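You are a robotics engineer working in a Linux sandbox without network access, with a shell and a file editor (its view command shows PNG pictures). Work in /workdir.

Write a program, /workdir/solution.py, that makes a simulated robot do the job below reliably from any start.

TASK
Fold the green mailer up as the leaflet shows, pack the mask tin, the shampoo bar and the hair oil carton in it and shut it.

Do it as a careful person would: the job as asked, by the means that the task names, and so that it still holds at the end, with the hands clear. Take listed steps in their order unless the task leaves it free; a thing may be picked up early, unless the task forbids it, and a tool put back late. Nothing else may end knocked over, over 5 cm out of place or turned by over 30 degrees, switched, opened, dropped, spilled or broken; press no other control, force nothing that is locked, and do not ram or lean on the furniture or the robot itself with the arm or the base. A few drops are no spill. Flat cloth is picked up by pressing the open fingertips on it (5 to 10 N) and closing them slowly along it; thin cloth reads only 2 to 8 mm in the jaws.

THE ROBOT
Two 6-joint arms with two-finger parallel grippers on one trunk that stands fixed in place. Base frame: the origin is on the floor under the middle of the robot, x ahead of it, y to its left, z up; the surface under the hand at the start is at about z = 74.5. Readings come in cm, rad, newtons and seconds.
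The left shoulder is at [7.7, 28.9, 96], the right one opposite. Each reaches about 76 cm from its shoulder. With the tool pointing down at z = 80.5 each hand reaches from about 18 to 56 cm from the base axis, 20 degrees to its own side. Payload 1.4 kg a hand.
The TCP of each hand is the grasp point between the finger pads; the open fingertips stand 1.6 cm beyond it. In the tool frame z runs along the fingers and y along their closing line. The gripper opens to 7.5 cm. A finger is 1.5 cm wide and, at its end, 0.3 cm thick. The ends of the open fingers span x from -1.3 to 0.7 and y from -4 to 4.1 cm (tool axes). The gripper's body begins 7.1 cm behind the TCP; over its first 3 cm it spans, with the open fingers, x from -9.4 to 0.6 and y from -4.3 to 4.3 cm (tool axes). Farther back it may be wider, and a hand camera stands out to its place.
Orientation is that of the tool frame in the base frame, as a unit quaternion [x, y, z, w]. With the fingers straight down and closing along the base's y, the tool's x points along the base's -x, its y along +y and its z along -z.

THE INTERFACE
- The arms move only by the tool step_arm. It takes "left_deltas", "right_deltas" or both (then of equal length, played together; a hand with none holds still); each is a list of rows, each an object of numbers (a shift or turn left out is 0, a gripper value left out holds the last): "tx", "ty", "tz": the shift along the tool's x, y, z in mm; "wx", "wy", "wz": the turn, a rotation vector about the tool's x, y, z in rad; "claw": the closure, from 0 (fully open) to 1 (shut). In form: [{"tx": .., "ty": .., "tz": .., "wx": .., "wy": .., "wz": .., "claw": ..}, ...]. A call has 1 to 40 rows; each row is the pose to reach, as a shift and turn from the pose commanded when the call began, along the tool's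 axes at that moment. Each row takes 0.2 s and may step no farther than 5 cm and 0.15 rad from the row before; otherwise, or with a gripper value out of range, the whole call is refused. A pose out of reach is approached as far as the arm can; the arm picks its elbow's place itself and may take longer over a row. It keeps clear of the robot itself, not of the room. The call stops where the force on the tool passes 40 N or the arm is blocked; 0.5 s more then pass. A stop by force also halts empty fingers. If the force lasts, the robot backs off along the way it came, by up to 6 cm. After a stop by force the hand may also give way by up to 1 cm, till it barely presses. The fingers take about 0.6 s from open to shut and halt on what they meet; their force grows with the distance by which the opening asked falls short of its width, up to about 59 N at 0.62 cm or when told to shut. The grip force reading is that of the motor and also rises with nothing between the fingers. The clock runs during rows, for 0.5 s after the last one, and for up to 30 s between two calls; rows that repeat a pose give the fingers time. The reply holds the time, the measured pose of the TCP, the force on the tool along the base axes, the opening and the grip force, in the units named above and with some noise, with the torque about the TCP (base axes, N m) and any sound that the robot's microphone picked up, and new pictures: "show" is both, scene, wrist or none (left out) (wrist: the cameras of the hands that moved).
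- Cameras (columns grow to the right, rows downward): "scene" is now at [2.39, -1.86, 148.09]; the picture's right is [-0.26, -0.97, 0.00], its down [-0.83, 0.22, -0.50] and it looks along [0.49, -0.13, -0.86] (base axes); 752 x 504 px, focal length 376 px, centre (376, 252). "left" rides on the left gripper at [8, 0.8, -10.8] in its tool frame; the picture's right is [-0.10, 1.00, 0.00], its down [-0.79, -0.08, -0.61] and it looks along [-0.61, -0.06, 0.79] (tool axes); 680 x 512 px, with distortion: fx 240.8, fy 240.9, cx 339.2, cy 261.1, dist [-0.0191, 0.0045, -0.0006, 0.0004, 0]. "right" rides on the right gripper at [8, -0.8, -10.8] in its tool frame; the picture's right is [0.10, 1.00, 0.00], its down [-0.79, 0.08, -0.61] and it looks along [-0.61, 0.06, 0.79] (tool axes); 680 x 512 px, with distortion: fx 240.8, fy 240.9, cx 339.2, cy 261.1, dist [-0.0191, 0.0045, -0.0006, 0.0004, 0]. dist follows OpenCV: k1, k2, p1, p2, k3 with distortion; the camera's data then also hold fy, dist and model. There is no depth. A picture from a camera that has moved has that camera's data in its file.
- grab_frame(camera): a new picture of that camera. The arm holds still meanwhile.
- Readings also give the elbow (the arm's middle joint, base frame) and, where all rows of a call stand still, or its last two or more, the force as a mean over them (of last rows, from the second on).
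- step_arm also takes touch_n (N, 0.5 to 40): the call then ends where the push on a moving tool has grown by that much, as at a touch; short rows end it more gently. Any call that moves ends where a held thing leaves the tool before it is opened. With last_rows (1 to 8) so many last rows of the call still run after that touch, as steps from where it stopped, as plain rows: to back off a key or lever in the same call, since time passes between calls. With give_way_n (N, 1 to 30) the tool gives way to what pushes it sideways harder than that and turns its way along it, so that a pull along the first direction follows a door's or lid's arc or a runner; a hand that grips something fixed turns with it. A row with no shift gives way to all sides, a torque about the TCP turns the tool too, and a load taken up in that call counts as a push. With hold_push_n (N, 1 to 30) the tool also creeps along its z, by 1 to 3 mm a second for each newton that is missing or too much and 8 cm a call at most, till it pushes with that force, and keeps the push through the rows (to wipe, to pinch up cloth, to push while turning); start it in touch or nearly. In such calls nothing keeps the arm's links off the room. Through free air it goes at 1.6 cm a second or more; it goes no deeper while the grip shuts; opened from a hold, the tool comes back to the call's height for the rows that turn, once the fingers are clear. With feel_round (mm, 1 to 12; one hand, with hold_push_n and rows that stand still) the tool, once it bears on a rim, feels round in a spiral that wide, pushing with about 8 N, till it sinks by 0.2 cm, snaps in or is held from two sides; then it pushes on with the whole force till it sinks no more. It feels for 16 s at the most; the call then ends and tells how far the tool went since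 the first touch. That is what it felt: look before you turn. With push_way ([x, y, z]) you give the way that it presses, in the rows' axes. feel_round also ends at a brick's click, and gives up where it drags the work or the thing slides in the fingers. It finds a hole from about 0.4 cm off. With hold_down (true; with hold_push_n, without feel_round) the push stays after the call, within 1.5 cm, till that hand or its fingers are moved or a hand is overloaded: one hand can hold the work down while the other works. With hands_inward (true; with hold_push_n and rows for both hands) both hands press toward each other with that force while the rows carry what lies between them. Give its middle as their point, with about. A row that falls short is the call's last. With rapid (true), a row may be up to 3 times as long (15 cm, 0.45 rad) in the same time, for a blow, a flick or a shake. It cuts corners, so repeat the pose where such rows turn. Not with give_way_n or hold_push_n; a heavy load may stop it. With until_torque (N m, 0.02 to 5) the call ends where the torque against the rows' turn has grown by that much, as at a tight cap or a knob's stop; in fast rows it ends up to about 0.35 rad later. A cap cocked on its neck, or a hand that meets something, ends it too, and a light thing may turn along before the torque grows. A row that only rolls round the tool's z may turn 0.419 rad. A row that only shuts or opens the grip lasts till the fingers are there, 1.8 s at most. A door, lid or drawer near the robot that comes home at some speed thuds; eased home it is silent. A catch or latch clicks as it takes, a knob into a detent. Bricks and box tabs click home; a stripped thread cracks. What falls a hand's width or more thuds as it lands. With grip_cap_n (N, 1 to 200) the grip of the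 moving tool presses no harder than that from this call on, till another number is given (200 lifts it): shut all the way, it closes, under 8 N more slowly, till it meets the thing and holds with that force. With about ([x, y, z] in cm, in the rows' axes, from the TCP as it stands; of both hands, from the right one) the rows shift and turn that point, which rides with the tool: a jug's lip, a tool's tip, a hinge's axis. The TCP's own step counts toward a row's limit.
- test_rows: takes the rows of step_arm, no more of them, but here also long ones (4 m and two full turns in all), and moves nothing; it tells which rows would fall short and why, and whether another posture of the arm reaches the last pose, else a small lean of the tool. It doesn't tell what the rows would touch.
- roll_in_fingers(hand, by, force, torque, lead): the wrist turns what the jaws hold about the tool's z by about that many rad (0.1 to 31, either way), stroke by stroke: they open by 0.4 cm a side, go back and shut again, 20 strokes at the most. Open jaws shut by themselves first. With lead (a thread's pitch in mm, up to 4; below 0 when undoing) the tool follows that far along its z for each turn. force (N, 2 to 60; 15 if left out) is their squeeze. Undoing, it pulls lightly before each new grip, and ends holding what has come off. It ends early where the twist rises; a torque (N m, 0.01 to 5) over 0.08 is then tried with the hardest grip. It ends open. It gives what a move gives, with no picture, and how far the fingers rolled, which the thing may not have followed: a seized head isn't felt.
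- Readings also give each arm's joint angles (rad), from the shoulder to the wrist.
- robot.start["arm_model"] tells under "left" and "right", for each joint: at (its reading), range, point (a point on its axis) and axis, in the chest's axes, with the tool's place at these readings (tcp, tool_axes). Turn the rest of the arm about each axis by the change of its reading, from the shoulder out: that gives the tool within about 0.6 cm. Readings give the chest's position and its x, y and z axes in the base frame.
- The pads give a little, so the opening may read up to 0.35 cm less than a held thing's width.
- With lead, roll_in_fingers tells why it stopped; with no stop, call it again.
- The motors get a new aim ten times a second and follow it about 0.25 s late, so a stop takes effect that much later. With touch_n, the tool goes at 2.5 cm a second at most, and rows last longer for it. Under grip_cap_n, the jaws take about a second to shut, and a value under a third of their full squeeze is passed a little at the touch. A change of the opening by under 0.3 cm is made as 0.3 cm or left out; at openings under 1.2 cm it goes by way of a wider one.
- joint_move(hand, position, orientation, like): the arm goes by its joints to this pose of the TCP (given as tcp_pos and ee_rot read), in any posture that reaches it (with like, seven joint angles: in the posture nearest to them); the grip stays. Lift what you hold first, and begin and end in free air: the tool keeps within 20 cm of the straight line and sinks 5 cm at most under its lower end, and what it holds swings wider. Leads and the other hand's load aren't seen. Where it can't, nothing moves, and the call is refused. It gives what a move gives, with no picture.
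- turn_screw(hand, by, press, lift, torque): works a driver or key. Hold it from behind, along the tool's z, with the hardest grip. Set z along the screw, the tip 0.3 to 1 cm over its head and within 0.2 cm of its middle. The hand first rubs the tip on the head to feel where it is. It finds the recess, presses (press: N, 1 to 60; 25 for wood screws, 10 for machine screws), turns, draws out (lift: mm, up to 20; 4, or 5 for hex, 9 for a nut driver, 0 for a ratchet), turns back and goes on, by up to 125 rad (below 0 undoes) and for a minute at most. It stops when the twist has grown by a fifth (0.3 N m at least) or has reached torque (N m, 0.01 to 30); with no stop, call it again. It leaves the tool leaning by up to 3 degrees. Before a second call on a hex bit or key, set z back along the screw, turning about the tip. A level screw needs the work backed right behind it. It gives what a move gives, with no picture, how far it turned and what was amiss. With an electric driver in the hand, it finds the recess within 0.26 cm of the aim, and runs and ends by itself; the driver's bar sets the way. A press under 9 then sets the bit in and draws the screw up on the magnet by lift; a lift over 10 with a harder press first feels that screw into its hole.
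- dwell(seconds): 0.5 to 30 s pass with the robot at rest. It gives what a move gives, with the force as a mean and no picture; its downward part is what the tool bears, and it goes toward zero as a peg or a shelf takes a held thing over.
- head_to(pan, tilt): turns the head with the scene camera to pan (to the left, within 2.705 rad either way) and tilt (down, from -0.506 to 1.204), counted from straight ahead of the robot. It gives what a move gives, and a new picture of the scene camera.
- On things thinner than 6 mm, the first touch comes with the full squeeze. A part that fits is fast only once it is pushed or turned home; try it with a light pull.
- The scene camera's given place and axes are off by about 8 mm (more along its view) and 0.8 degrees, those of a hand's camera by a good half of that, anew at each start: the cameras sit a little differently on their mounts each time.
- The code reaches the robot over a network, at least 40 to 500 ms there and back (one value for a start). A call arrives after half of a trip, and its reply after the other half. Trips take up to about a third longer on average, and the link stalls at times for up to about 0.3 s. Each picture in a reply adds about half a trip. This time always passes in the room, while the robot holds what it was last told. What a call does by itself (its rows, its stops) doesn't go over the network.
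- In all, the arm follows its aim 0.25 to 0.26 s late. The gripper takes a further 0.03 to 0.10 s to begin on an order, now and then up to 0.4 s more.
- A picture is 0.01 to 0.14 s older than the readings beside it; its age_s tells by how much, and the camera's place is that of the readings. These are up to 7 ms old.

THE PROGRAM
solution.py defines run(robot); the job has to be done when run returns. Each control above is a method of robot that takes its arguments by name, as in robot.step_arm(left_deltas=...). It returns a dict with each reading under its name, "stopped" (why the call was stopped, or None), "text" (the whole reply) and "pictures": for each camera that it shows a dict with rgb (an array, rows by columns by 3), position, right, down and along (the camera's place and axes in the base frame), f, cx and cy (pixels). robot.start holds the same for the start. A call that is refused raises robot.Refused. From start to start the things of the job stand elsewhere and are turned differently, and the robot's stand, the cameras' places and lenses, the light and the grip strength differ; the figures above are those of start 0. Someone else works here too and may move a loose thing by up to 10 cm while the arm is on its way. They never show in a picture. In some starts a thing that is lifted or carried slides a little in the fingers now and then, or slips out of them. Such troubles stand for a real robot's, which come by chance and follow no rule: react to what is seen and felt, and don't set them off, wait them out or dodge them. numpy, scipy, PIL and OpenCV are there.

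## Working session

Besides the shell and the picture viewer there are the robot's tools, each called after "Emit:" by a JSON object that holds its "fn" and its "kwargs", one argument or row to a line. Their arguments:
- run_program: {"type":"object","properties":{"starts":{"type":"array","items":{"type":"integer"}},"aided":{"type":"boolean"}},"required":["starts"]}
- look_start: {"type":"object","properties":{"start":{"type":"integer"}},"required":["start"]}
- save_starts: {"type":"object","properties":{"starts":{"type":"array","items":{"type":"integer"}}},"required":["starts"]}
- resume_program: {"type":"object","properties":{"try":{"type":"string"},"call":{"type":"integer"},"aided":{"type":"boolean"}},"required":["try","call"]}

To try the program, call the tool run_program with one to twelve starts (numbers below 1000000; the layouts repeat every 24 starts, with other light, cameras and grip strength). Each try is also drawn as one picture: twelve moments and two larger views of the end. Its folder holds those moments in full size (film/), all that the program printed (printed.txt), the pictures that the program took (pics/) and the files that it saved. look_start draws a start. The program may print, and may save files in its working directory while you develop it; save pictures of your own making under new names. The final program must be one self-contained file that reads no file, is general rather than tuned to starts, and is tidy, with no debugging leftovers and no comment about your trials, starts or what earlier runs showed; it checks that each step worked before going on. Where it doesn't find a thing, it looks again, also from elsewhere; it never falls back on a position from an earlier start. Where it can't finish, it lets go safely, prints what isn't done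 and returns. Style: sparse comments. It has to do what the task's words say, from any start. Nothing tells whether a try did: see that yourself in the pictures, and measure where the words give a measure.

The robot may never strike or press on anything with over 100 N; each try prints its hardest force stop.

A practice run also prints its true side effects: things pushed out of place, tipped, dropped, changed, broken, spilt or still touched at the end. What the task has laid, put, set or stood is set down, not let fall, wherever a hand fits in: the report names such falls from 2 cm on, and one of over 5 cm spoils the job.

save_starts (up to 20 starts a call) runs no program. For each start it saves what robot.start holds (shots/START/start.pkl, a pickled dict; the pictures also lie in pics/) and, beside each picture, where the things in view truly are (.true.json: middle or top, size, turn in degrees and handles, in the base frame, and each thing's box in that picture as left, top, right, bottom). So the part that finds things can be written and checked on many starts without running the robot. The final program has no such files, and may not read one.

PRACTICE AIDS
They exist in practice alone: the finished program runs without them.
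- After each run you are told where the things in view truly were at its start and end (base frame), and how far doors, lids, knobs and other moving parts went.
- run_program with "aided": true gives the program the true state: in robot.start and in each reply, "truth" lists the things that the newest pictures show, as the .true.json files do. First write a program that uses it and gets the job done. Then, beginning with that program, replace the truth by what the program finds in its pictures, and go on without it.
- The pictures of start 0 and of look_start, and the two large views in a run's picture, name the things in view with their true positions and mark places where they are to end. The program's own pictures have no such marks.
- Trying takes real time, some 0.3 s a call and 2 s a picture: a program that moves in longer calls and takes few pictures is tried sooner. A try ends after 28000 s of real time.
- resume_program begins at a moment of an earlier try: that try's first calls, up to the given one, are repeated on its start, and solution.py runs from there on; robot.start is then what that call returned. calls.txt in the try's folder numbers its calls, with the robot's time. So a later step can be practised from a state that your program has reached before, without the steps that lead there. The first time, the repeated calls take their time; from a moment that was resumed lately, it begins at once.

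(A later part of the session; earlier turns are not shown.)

Emit:
{"fn": "run_program", "kwargs": {
  "starts": [72,74,76,82],
  "aided": true
}}

```text
start 72: the program ran to its end; ended at 797 s after 353 calls; force stops 0; side effects: none; picture: runs/089_start72/film.png
truly, at the start (base frame, cm): green mailer middle [48.2, -8.5, 74.6], turned -40.0 degrees; mask tin middle [39.2, -44.5, 75.7], turned -125.0 degrees; green mailer inside top [48.5, -8.2, 74.8], turned -40.0 degrees; shampoo bar middle [41.8, 23.9, 75.5], turned -8.0 degrees; hair oil carton middle [67.3, 26.2, 75.6], turned 138.0 degrees; green mailer left front ear middle [33.5, -7.4, 74.6], turned to -0.0 degrees (shut 90.0, open 0.0); green mailer front wall middle [42.5, -15.2, 74.6], turned to 0.0 degrees (shut 90.0, open 0.0); green mailer left outer wall middle [38.3, -0.1, 74.6], turned to -0.0 degrees (shut 90.0, open 0.0); green mailer left wall top middle [35.6, 2.1, 74.6], turned to 0.0 degrees (shut 90.0, open 0.0); green mailer left inner wall middle [33.0, 4.4, 74.6], turned to 0.0 degrees (shut 90.0, open 0.0); green mailer right front ear middle [51.7, -22.9, 74.6], turned to -0.0 degrees (shut 90.0, open 0.0); green mailer left back ear middle [44.7, 5.8, 74.6], turned to 0.0 degrees (shut 90.0, open 0.0); green mailer back wall middle [53.9, -1.8, 74.6], turned to -0.0 degrees (shut 90.0, open 0.0); green mailer right outer wall middle [58.1, -17.0, 74.6], turned to -0.0 degrees (shut 90.0, open 0.0); green mailer right wall top middle [60.8, -19.2, 74.6], turned to 0.0 degrees (shut 90.0, open 0.0); green mailer right back ear middle [63.0, -9.7, 74.6], turned to 0.0 degrees (shut 90.0, open 0.0)
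truly, at the end (base frame, cm): green mailer middle [42.8, 0.8, 74.6], turned -88.0 degrees; mask tin middle [39.2, -44.5, 75.7], turned -125.0 degrees; green mailer inside top [43.2, 0.9, 74.8], turned -88.0 degrees; shampoo bar middle [47.7, 43.7, 75.5], turned 107.0 degrees; hair oil carton middle [67.3, 26.2, 75.6], turned 138.0 degrees; green mailer left lid wing middle [48.3, 12.1, 86.5], turned to -0.3 degrees (shut 90.0, open 0.0); green mailer right lid wing middle [49.2, -10.0, 86.5], turned to 0.2 degrees (shut 90.0, open 0.0); green mailer left wall top middle [42.5, 10.3, 80.9], turned to 90.9 degrees (shut 90.0, open 0.0); green mailer right wall top middle [43.2, -8.7, 80.9], turned to 90.5 degrees (shut 90.0, open 0.0); green mailer left outer wall middle [42.4, 10.7, 77.8], turned to 89.6 degrees (shut 90.0, open 0.0); green mailer right outer wall middle [43.2, -9.0, 77.8], turned to 89.6 degrees (shut 90.0, open 0.0); green mailer left inner wall middle [42.5, 10.0, 77.8], turned to 88.4 degrees (shut 90.0, open 0.0); green mailer right inner wall middle [43.2, -8.3, 77.8], turned to 88.8 degrees (shut 90.0, open 0.0); green mailer tuck flap middle [48.9, 1.1, 94.7], turned to 0.3 degrees (shut 90.0, open 0.0); green mailer lid middle [48.7, 1.1, 86.4], turned to -0.2 degrees (shut 90.0, open 0.0); green mailer front wall middle [37.1, 0.6, 77.8], turned to 88.9 degrees (shut 90.0, open 0.0)
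truly, parts that move: green mailer left front ear turns from 90 (shut) to 0 (open) degrees: -0 at the start, -0 to 159.5 on the way, 89.5 at the end; green mailer front wall turns from 90 (shut) to 0 (open) degrees: 0 at the start, 0 to 103.1 on the way, 88.9 at the end; green mailer left outer wall turns from 90 (shut) to 0 (open) degrees: -0 at the start, -0 to 90.4 on the way, 89.6 at the end; green mailer left wall top turns from 90 (shut) to 0 (open) degrees: 0 at the start, 0 to 98.1 on the way, 90.9 at the end; green mailer left inner wall turns from 90 (shut) to 0 (open) degrees: 0 at the start, 0 to 108.7 on the way, 88.4 at the end; green mailer right front ear turns from 90 (shut) to 0 (open) degrees: -0 at the start, -0 to 159.9 on the way, 89.5 at the end; green mailer left back ear turns from 90 (shut) to 0 (open) degrees: 0 at the start, -1.8 to 143.7 on the way, 89.5 at the end; green mailer back wall turns from 90 (shut) to 0 (open) degrees: -0 at the start, -0.1 to 135.3 on the way, 88.8 at the end

start 74: the program ran to its end; ended at 1383 s after 563 calls; force stops 0; side effects: none; picture: runs/089_start74/film.png
truly, at the start (base frame, cm): green mailer middle [40.9, 1.0, 74.6], turned -97.0 degrees; mask tin middle [43.0, -30.6, 75.7], turned 51.0 degrees; green mailer inside top [41.3, 0.9, 74.8], turned -97.0 degrees; shampoo bar middle [54.7, 24.4, 75.5], turned -137.0 degrees; hair oil carton middle [68.3, 25.6, 75.6], turned 74.0 degrees; green mailer left front ear middle [33.7, 13.9, 74.6], turned to -0.0 degrees (shut 90.0, open 0.0); green mailer left wall top middle [42.8, 17.4, 74.6], turned to 0.0 degrees (shut 90.0, open 0.0); green mailer left inner wall middle [43.2, 20.8, 74.6], turned to 0.0 degrees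 (shut 90.0, open 0.0); green mailer left outer wall middle [42.4, 13.9, 74.6], turned to -0.0 degrees (shut 90.0, open 0.0); green mailer right front ear middle [30.9, -9.9, 74.6], turned to -0.0 degrees (shut 90.0, open 0.0); green mailer front wall middle [32.2, 2.0, 74.6], turned to 0.0 degrees (shut 90.0, open 0.0); green mailer left back ear middle [50.9, 11.9, 74.6], turned to 0.0 degrees (shut 90.0, open 0.0); green mailer right outer wall middle [39.4, -11.9, 74.6], turned to -0.0 degrees (shut 90.0, open 0.0); green mailer right wall top middle [39.0, -15.4, 74.6], turned to 0.0 degrees (shut 90.0, open 0.0); green mailer right inner wall middle [38.6, -18.8, 74.6], turned to 0.0 degrees (shut 90.0, open 0.0); green mailer back wall middle [49.6, 0.0, 74.6], turned to -0.0 degrees (shut 90.0, open 0.0)
truly, at the end (base frame, cm): green mailer middle [41.2, 2.5, 74.6], turned -89.0 degrees; mask tin middle [47.6, -41.6, 75.7], turned 34.0 degrees; green mailer inside top [41.6, 2.5, 74.8], turned -89.0 degrees; shampoo bar middle [56.8, 35.6, 75.5], turned -85.0 degrees; hair oil carton middle [68.3, 25.6, 75.6], turned 74.0 degrees; green mailer left inner wall middle [40.9, 15.7, 80.2], turned to 72.8 degrees (shut 90.0, open 0.0); green mailer left wall top middle [40.9, 18.0, 78.0], turned to 40.8 degrees (shut 90.0, open 0.0); green mailer left lid wing middle [49.6, 13.7, 86.1], turned to -0.1 degrees (shut 90.0, open 0.0); green mailer left front ear middle [35.9, 11.8, 78.5], turned to 93.2 degrees (shut 90.0, open 0.0); green mailer right front ear middle [36.3, -7.2, 78.5], turned to 86.0 degrees (shut 90.0, open 0.0); green mailer right lid wing middle [50.1, -8.3, 86.1], turned to 0.1 degrees (shut 90.0, open 0.0); green mailer left outer wall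 middle [40.9, 15.2, 76.2], turned to 28.5 degrees (shut 90.0, open 0.0); green mailer right inner wall middle [41.6, -17.4, 74.7], turned to 0.2 degrees (shut 90.0, open 0.0); green mailer left back ear middle [45.0, 12.3, 78.2], turned to 85.4 degrees (shut 90.0, open 0.0); green mailer right wall top middle [41.5, -13.9, 74.7], turned to 0.4 degrees (shut 90.0, open 0.0); green mailer right outer wall middle [41.4, -10.5, 74.7], turned to 0.0 degrees (shut 90.0, open 0.0)
truly, parts that move: green mailer left front ear turns from 90 (shut) to 0 (open) degrees: -0 at the start, -0 to 160.5 on the way, 93.2 at the end; green mailer left wall top turns from 90 (shut) to 0 (open) degrees: 0 at the start, -0.1 to 73.5 on the way, 40.8 at the end; green mailer left inner wall turns from 90 (shut) to 0 (open) degrees: 0 at the start, 0 to 121.5 on the way, 72.8 at the end; green mailer left outer wall turns from 90 (shut) to 0 (open) degrees: -0 at the start, -0.6 to 90.5 on the way, 28.5 at the end; green mailer right front ear turns from 90 (shut) to 0 (open) degrees: -0 at the start, -0 to 158 on the way, 86 at the end; green mailer front wall turns from 90 (shut) to 0 (open) degrees: 0 at the start, -0.8 to 103.9 on the way, 59.2 at the end; green mailer left back ear turns from 90 (shut) to 0 (open) degrees: 0 at the start, -2.7 to 145.7 on the way, 85.4 at the end; green mailer right outer wall turns from 90 (shut) to 0 (open) degrees: -0 at the start, -0.2 to 2.9 on the way, 0 at the end
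Trying to lift the front wall: the front wall has not risen.
Trying to roll a side wall in: the tabs have not clicked into their slots.
Trying to roll a side wall in: the mailer has been moved.
Trying to roll a side wall in: the mailer has been moved.
Trying to roll a side wall in: the tabs have not clicked into their slots.

start 76: the program ran to its end; ended at 906 s after 429 calls; force stops 0; side effects: none; picture: runs/089_start76/film.png
truly, at the start (base frame, cm): green mailer middle [43.2, -0.1, 74.6], turned -104.0 degrees; mask tin middle [45.2, -34.3, 75.7], turned -46.0 degrees; green mailer inside top [43.6, -0.2, 74.8], turned -104.0 degrees; shampoo bar middle [48.9, 29.8, 75.5], turned -90.0 degrees; hair oil carton middle [61.8, 17.9, 75.6], turned -42.0 degrees; green mailer right front ear middle [31.9, -9.6, 74.6], turned to -0.0 degrees (shut 90.0, open 0.0); green mailer left front ear middle [37.8, 13.6, 74.6], turned to -0.0 degrees (shut 90.0, open 0.0); green mailer right wall top middle [39.2, -16.1, 74.6], turned to 0.0 degrees (shut 90.0, open 0.0); green mailer right outer wall middle [40.1, -12.7, 74.6], turned to -0.0 degrees (shut 90.0, open 0.0); green mailer right inner wall middle [38.4, -19.4, 74.6], turned to 0.0 degrees (shut 90.0, open 0.0); green mailer front wall middle [34.7, 2.0, 74.6], turned to 0.0 degrees (shut 90.0, open 0.0); green mailer left outer wall middle [46.4, 12.5, 74.6], turned to -0.0 degrees (shut 90.0, open 0.0); green mailer left wall top middle [47.3, 15.9, 74.6], turned to 0.0 degrees (shut 90.0, open 0.0); green mailer left inner wall middle [48.1, 19.2, 74.6], turned to 0.0 degrees (shut 90.0, open 0.0); green mailer right back ear middle [48.7, -13.9, 74.6], turned to 0.0 degrees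 (shut 90.0, open 0.0); green mailer left back ear middle [54.6, 9.4, 74.6], turned to 0.0 degrees (shut 90.0, open 0.0)
truly, at the end (base frame, cm): green mailer middle [41.4, 1.5, 74.6], turned -87.0 degrees; mask tin middle [47.1, -42.1, 75.7], turned -63.0 degrees; green mailer inside top [41.8, 1.5, 74.8], turned -87.0 degrees; shampoo bar middle [48.0, 43.4, 75.5], turned -74.0 degrees; hair oil carton middle [60.2, 25.6, 75.6], turned -95.0 degrees; green mailer left lid wing middle [46.8, 12.8, 86.5], turned to -0.2 degrees (shut 90.0, open 0.0); green mailer right lid wing middle [47.8, -9.3, 86.5], turned to 0.2 degrees (shut 90.0, open 0.0); green mailer left wall top middle [40.9, 11.0, 81.0], turned to 90.2 degrees (shut 90.0, open 0.0); green mailer right wall top middle [41.8, -8.0, 80.9], turned to 90.5 degrees (shut 90.0, open 0.0); green mailer left outer wall middle [40.9, 11.3, 77.8], turned to 89.6 degrees (shut 90.0, open 0.0); green mailer left inner wall middle [41.0, 10.6, 77.9], turned to 89.2 degrees (shut 90.0, open 0.0); green mailer right outer wall middle [41.9, -8.4, 77.8], turned to 89.6 degrees (shut 90.0, open 0.0); green mailer tuck flap middle [47.5, 1.8, 94.7], turned to 0.2 degrees (shut 90.0, open 0.0); green mailer right inner wall middle [41.8, -7.7, 77.8], turned to 88.8 degrees (shut 90.0, open 0.0); green mailer lid middle [47.3, 1.8, 86.4], turned to -0.2 degrees (shut 90.0, open 0.0); green mailer front wall middle [35.7, 1.2, 77.8], turned to 89.0 degrees (shut 90.0, open 0.0)
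truly, parts that move: green mailer right front ear turns from 90 (shut) to 0 (open) degrees: -0 at the start, -0 to 160.4 on the way, 89.5 at the end; green mailer left front ear turns from 90 (shut) to 0 (open) degrees: -0 at the start, -0 to 161.9 on the way, 89.5 at the end; green mailer right wall top turns from 90 (shut) to 0 (open) degrees: 0 at the start, -0.1 to 98.2 on the way, 90.5 at the end; green mailer right outer wall turns from 90 (shut) to 0 (open) degrees: -0 at the start, -0 to 90.4 on the way, 89.6 at the end; green mailer right inner wall turns from 90 (shut) to 0 (open) degrees: 0 at the start, 0 to 109.9 on the way, 88.8 at the end; green mailer front wall turns from 90 (shut) to 0 (open) degrees: 0 at the start, 0 to 104.3 on the way, 89 at the end; green mailer left outer wall turns from 90 (shut) to 0 (open) degrees: -0 at the start, -0.1 to 90.4 on the way, 89.6 at the end; green mailer left wall top turns from 90 (shut) to 0 (open) degrees: 0 at the start, 0 to 98.1 on the way, 90.2 at the end

start 82: the program ran to its end; ended at 951 s after 420 calls; force stops 0; side effects: none; picture: runs/089_start82/film.png
truly, at the start (base frame, cm): green mailer middle [48.7, 2.7, 74.6], turned -45.0 degrees; mask tin middle [45.8, -24.9, 75.7], turned 92.0 degrees; green mailer inside top [49.0, 3.0, 74.8], turned -45.0 degrees; shampoo bar middle [46.2, 29.9, 75.5], turned 6.0 degrees; hair oil carton middle [37.8, 32.1, 75.6], turned 8.0 degrees; green mailer left inner wall middle [34.7, 16.9, 74.6], turned to 0.0 degrees (shut 90.0, open 0.0); green mailer front wall middle [42.5, -3.4, 74.6], turned to 0.0 degrees (shut 90.0, open 0.0); green mailer left wall top middle [37.1, 14.5, 74.6], turned to 0.0 degrees (shut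 90.0, open 0.0); green mailer left front ear middle [34.1, 5.2, 74.6], turned to -0.0 degrees (shut 90.0, open 0.0); green mailer left outer wall middle [39.6, 12.0, 74.6], turned to -0.0 degrees (shut 90.0, open 0.0); green mailer left back ear middle [46.5, 17.4, 74.6], turned to 0.0 degrees (shut 90.0, open 0.0); green mailer right front ear middle [51.0, -11.9, 74.6], turned to -0.0 degrees (shut 90.0, open 0.0); green mailer left lid wing middle [53.4, 22.9, 74.6], turned to 0.0 degrees (shut 90.0, open 0.0); green mailer right outer wall middle [57.9, -6.5, 74.6], turned to -0.0 degrees (shut 90.0, open 0.0); green mailer right wall top middle [60.3, -9.0, 74.6], turned to 0.0 degrees (shut 90.0, open 0.0); green mailer back wall middle [55.0, 8.9, 74.6], turned to -0.0 degrees (shut 90.0, open 0.0)
truly, at the end (base frame, cm): green mailer middle [43.5, 0.2, 74.6], turned -91.0 degrees; mask tin middle [48.4, -43.1, 75.7], turned -102.0 degrees; green mailer inside top [43.9, 0.2, 74.8], turned -91.0 degrees; shampoo bar middle [40.6, 53.1, 75.5], turned 124.0 degrees; hair oil carton middle [48.1, 42.7, 75.6], turned 107.0 degrees; green mailer right lid wing middle [49.1, -10.9, 86.5], turned to 0.2 degrees (shut 90.0, open 0.0); green mailer left lid wing middle [49.6, 11.1, 86.5], turned to 0.1 degrees (shut 90.0, open 0.0); green mailer right wall top middle [43.3, -9.3, 80.9], turned to 90.5 degrees (shut 90.0, open 0.0); green mailer left wall top middle [43.7, 9.8, 80.9], turned to 92.0 degrees (shut 90.0, open 0.0); green mailer right outer wall middle [43.3, -9.6, 77.8], turned to 89.6 degrees (shut 90.0, open 0.0); green mailer left outer wall middle [43.7, 10.1, 77.8], turned to 89.6 degrees (shut 90.0, open 0.0); green mailer right inner wall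 middle [43.3, -8.9, 77.8], turned to 88.9 degrees (shut 90.0, open 0.0); green mailer left inner wall middle [43.7, 9.4, 77.8], turned to 87.3 degrees (shut 90.0, open 0.0); green mailer tuck flap middle [49.5, 0.1, 94.7], turned to -0.2 degrees (shut 90.0, open 0.0); green mailer lid middle [49.4, 0.1, 86.4], turned to 0.2 degrees (shut 90.0, open 0.0); green mailer front wall middle [37.8, 0.4, 77.8], turned to 89.0 degrees (shut 90.0, open 0.0)
truly, parts that move: green mailer left inner wall turns from 90 (shut) to 0 (open) degrees: 0 at the start, 0 to 104.1 on the way, 87.3 at the end; green mailer front wall turns from 90 (shut) to 0 (open) degrees: 0 at the start, -0.1 to 103.1 on the way, 89 at the end; green mailer left wall top turns from 90 (shut) to 0 (open) degrees: 0 at the start, 0 to 98.2 on the way, 92 at the end; green mailer left front ear turns from 90 (shut) to 0 (open) degrees: -0 at the start, -0 to 160.3 on the way, 89.5 at the end; green mailer left outer wall turns from 90 (shut) to 0 (open) degrees: -0 at the start, -0 to 90.4 on the way, 89.6 at the end; green mailer left back ear turns from 90 (shut) to 0 (open) degrees: 0 at the start, -2.3 to 146.7 on the way, 89.5 at the end; green mailer right front ear turns from 90 (shut) to 0 (open) degrees: -0 at the start, -0 to 159.1 on the way, 89.5 at the end; green mailer left lid wing turns from 90 (shut) to 0 (open) degrees: 0 at the start, 0 to 0.1 on the way, 0.1 at the end
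Trying to set the mask tin aside: the mask tin has been moved.
```

```bash
cd /workdir; for s in 72 74 76 82; do echo "-- $s"; sed -n '/roll a side/,$p' runs/089_start$s/log.txt | grep -v "obs\|EXTRA" | cut -c1-150 | head -44; done
```

```text
-- 72
== roll a side wall in 591.6 cp 257
   lock -1 cp 295 677.9
      peek 296 7 w 3.2 g 1 F [ 2.  1. -2.] [-2. -0.  3.] [89.0, 98.1, 58.6, 89.5, 87.4] 
      peek 298 4 w 0.87 g 59 F [ 2. -0. -3.] [-0. -2.  2.] [90.0, 71.9, 108.3, None, 87.4] 
      peek 300 17 w 0.85 g 59 F [  2.  -1. -20.] [-9.  4. 20.] [90.2, 71.4, 108.7, None, 87.4] 
      peek 302 2 w 1.31 g 0 F [  2.  -0. -18.] [-3.  1. 17.] [90.4, 91.0, 89.2, None, 87.5] click, click
      peek 304 12 w 1.31 g 1 F [ -0.   0. -25.] [-3.  1. 25.] [90.4, 91.0, 89.2, None, 87.5] 
      peek 306 17 w 2.23 g 0 F [0. 0. 0.] [ 1. -2. -2.] [89.5, 91.0, 88.4, None, 87.5] 
== roll a side wall in 708.9 cp 313
   lock 1 cp 331 763.4
      peek 332 9 w 3.13 g 1 F [ 2. -0. -1.] [-2. -0.  2.] [89.0, 98.1, 58.9, 89.5, 87.9] 
      peek 334 4 w 0.85 g 59 F [ 2.  0. -2.] [1. 1. 1.] [90.0, 69.1, 111.0, None, 87.9] 
      peek 336 16 w 0.85 g 59 F [  4.   2. -17.] [-3. -2. 16.] [90.1, 68.8, 111.2, None, 87.9] 
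      peek 338 2 w 1.33 g 3 F [  3.   1. -15.] [-1. -1. 14.] [90.4, 68.9, 108.7, None, 87.9] 
      peek 340 6 w 0.85 g 59 F [  2.   1. -18.] [-2. -1. 17.] [90.0, 76.7, 103.6, None, 87.7] 
      peek 342 2 w 1.29 g 0 F [  1.   0. -17.] [-1.  0. 17.] [89.6, 90.5, 89.9, None, 88.0] click, click
      peek 344 7 w 1.59 g 0 F [  1.  -0. -21.] [ 1.  1. 20.] [89.5, 90.4, 88.9, None, 88.3] 
      peek 346 17 w 2.16 g 0 F [ 0. -1.  1.] [ 3.  0. -2.] [89.5, 90.5, 88.8, None, 88.5] 
FINISHED 796.6 353
-- 74
== roll a side wall in 801.7 cp 311
   lock -1 cp 349 898.5
      peek 350 9 w 3.12 g 1 F [ 2. -0. -2.] [-1.  1.  3.] [88.7, 71.5, 87.1, None, 81.4] 
      peek 352 4 w 0.87 g 57 F [ 3. -1. -3.] [-1.  1.  2.] [90.0, 68.9, 111.1, None, 81.5] 
      peek 354 15 w 0.84 g 56 F [  5.  -2. -19.] [-4.  2. 17.] [90.2, 67.7, 112.3, None, 81.7] 
      peek 356 2 w 1.29 g 1 F [  4.  -1. -18.] [-5.  1. 16.] [90.4, 65.6, 110.8, None, 81.7] 
      peek 358 5 w 0.87 g 22 F [  4.  -1. -22.] [-1.  0. 20.] [90.1, 66.7, 113.2, None, 81.8] 
      peek 360 2 w 1.29 g 0 F [  4.  -1. -21.] [-2.  1. 18.] [89.8, 65.3, 110.8, None, 81.8] 
      peek 362 5 w 0.87 g 24 F [  4.  -1. -25.] [-3.  1. 24.] [90.1, 67.3, 112.6, None, 81.9] 
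      peek 364 2 w 1.29 g 1 F [  4.  -0. -25.] [-2. -0. 22.] [89.8, 66.6, 109.6, None, 81.9] 
      peek 366 3 w 0.87 g 42 F [  4.  -1. -27.] [-4.  2. 26.] [90.1, 68.5, 111.5, None, 81.9] 
      peek 368 2 w 1.41 g 12 F [  4.  -0. -26.] [-3.  2. 25.] [89.8, 70.8, 103.4, None, 81.9] 
      peek 370 2 w 0.87 g 48 F [  4.  -1. -27.] [-3.  3. 25.] [90.0, 69.9, 110.1, None, 82.0] 
      peek 372 2 w 1.29 g 0 F [  3.  -0. -26.] [-3.  1. 25.] [89.9, 69.4, 109.3, None, 82.0] 
      peek 374 2 w 0.87 g 51 F [  4.  -1. -27.] [-5.  2. 25.] [90.0, 71.1, 109.1, None, 82.1] 
      peek 376 2 w 1.6 g 26 F [  3.   0. -25.] [-4.  2. 28.] [90.1, 72.6, 99.3, None, 82.1] 
      peek 378 2 w 1.63 g 7 F [  3.   0. -24.] [-4.  2. 24.] [89.8, 72.7, 99.6, None, 82.1] 
      peek 380 16 w 2.13 g 3 F [1. 1. 0.] [ 2. -2.  0.] [89.2, 64.0, 102.8, None, 82.2] 
TROUBLE the tabs have not clicked into their slots ['fold_side:1590', 'lock_side:1570']
== bring the mailer to its place 987.0 cp 393
== roll a side wall in 1009.4 cp 404
TROUBLE the mailer has been moved ['fold_side:1583', 'clamp_walls:1517', 'hold_front_wall:1429']
== roll a side wall in 1087.8 cp 436
TROUBLE the mailer has been moved ['fold_side:1583', 'clamp_walls:1517', 'hold_front_wall:1429']
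== bring the mailer to its place 1163.2 cp 469
== roll a side wall in 1187.6 cp 481
   lock -1 cp 519 1311.3
      peek 520 9 w 3.15 g 0 F [ 1.  0. -2.] [-1. -1.  1.] [25.0, 63.2, 110.7, None, 81.6] 
      peek 522 4 w 0.23 g 58 F [ 1. -1. -2.] [ 1. -2. -0.] [20.8, 61.8, 112.2, None, 81.6] 
      peek 524 16 w 0.23 g 58 F [  2.  -1. -16.] [-4. -1. 16.] [20.6, 61.8, 112.4, None, 81.8] 
      peek 526 2 w 1.33 g 0 F [  2.   1. -12.] [-1. -1. 12.] [15.1, 63.1, 117.4, 88.3, 81.9] 
      peek 528 6 w 0.19 g 57 F [  0.   1. -15.] [-0.  0. 14.] [22.9, 62.5, 117.3, 88.3, 81.9] 
      peek 530 2 w 1.29 g 0 F [  0.   1. -15.] [ 1. -1. 15.] [24.6, 62.2, 118.5, 88.3, 81.9] 
      peek 532 6 w 0.23 g 57 F [  0.   1. -19.] [ 1. -0. 19.] [25.4, 61.6, 119.0, 88.3, 82.0] 
      peek 534 2 w 1.29 g 0 F [  1.   1. -19.] [ 1. -2. 17.] [25.9, 61.4, 119.8, 88.3, 82.0] 
      peek 536 3 w 0.23 g 57 F [  1.   0. -22.] [ 0.  1. 22.] [27.0, 61.4, 119.7, 88.4, 82.0] 
      peek 538 2 w 1.25 g 0 F [  1.   1. -21.] [-1. -1. 20.] [25.9, 60.9, 120.6, 88.4, 82.0] 
      peek 540 2 w 0.23 g 57 F [  1.   0. -21.] [-0.  0. 21.] [26.5, 60.8, 120.2, 88.4, 82.0] 
      peek 542 2 w 1.29 g 0 F [  0.   2. -20.] [-1. -1. 20.] [26.6, 60.8, 121.1, 88.4, 82.0] 
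      peek 544 2 w 0.23 g 58 F [  1.   1. -21.] [ 0.  2. 19.] [27.0, 60.6, 120.4, 88.4, 82.0] 
      peek 546 2 w 1.29 g 0 F [  0.   2. -20.] [ 0. -1. 19.] [26.3, 60.5, 121.0, 88.4, 82.0] 
      peek 548 2 w 1.56 g 0 F [ -0.   2. -18.] [ 1. -1. 18.] [26.3, 60.5, 121.5, 88.4, 82.0] 
      peek 550 17 w 2.17 g 0 F [ 2.  1. -0.] [-0. -1. -2.] [22.7, 57.1, 115.7, 88.4, 82.1] 
TROUBLE the tabs have not clicked into their slots ['fold_side:1590', 'lock_side:1570']
-- 76
== roll a side wall in 711.5 cp 333
   lock -1 cp 371 803.2
      peek 372 9 w 3.23 g 2 F [ 2. -0. -2.] [-5.  2.  4.] [89.0, 98.1, 58.1, 88.7, 87.2] 
      peek 374 4 w 0.88 g 56 F [ 2. -1. -2.] [-0. -0.  2.] [90.0, 71.5, 108.6, None, 87.3] 
      peek 376 15 w 0.85 g 56 F [  5.  -3. -20.] [-3.  1. 15.] [90.1, 71.2, 109.0, None, 87.3] 
      peek 378 2 w 1.39 g 6 F [  4.  -2. -18.] [-2.  3. 15.] [90.4, 68.7, 109.9, 88.8, None] 
      peek 380 5 w 0.85 g 57 F [  3.  -2. -22.] [-1. -0. 18.] [90.0, 77.3, 103.1, 88.6, 87.2] 
      peek 382 2 w 1.29 g 0 F [  2.  -0. -18.] [-2. -0. 17.] [90.1, 89.7, 90.4, 88.6, 87.2] click, click
      peek 384 6 w 1.56 g 0 F [  2.  -1. -23.] [-0. -2. 20.] [89.5, 90.5, 88.8, 88.6, 87.2] 
      peek 386 15 w 2.18 g 0 F [-0.  0.  1.] [ 2. -1. -2.] [89.5, 90.5, 88.8, None, 87.2] 
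== roll a side wall in 834.8 cp 393
   lock 1 cp 411 877.1
      peek 412 9 w 3.2 g 1 F [ 1. -0. -1.] [-2. -1.  3.] [89.0, 98.2, 58.1, None, 87.8] 
      peek 414 4 w 0.85 g 54 F [ 1.  0. -2.] [0. 2. 0.] [90.0, 70.2, 109.9, None, 87.9] 
      peek 416 16 w 0.85 g 54 F [  3.   1. -18.] [-4. -2. 18.] [90.0, 70.2, 109.9, None, 87.9] 
      peek 418 2 w 1.33 g 1 F [  1.   0. -14.] [-2. -0. 15.] [90.3, 89.7, 90.0, None, 88.3] click, click
      peek 420 12 w 1.33 g 0 F [  1.   0. -23.] [-0. -1. 24.] [89.6, 90.7, 89.7, None, 88.5] 
      peek 422 17 w 2.21 g 0 F [ 0. -0.  0.] [-0. -1. -2.] [89.5, 90.5, 88.8, None, 88.7] 
FINISHED 906.0 429
-- 82
== roll a side wall in 759.5 cp 325
   lock -1 cp 362 845.6
      peek 363 9 w 3.11 g 1 F [ 2. -0. -2.] [-1.  1.  3.] [89.0, 98.2, 59.3, 88.1, 88.8] 
      peek 365 4 w 0.89 g 58 F [ 2. -1. -3.] [-0. -2.  1.] [90.0, 76.5, 103.9, 88.0, 88.7] 
      peek 367 16 w 0.86 g 58 F [  5.  -2. -20.] [-6.  4. 18.] [90.3, 76.2, 104.1, 88.0, 88.7] 
      peek 369 2 w 1.32 g 0 F [  2.  -2. -16.] [-3.  1. 15.] [90.1, 92.3, 88.1, 88.0, 88.7] click, click
      peek 371 12 w 1.34 g 2 F [  2.  -1. -23.] [-2. -1. 24.] [90.4, 92.4, 88.1, 88.0, 88.8] 
      peek 373 17 w 2.23 g 0 F [-0.  0.  1.] [ 0.  1. -3.] [89.6, 92.2, 87.1, 88.0, 88.8] 
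== roll a side wall in 876.7 cp 380
   lock 1 cp 398 917.6
      peek 399 9 w 3.14 g 1 F [ 3.  0. -2.] [-4. -1.  2.] [89.1, 98.2, 58.9, 88.1, 88.8] 
      peek 401 4 w 0.86 g 58 F [ 2.  1. -2.] [0. 1. 2.] [90.0, 70.3, 109.8, None, 88.8] 
      peek 403 16 w 0.85 g 58 F [  5.   3. -18.] [-4. -1. 15.] [90.1, 70.1, 110.0, None, 88.8] 
      peek 405 2 w 1.37 g 5 F [  4.   2. -17.] [-4. -1. 18.] [90.4, 68.7, 109.9, None, 88.8] 
      peek 407 5 w 0.86 g 38 F [  4.   2. -21.] [-4. -3. 18.] [90.1, 74.1, 106.1, None, 88.0] 
      peek 409 2 w 1.26 g 0 F [  3.   1. -18.] [-2. -1. 16.] [89.6, 87.1, 92.9, 88.3, 88.3] click, click
      peek 411 7 w 1.54 g 0 F [  3.   1. -22.] [-1.  0. 22.] [89.5, 90.4, 89.1, 88.5, 88.4] 
      peek 413 16 w 2.15 g 0 F [ 1.  0. -0.] [ 3.  3. -4.] [89.5, 90.5, 88.9, None, 88.6] 
FINISHED 950.5 420
```

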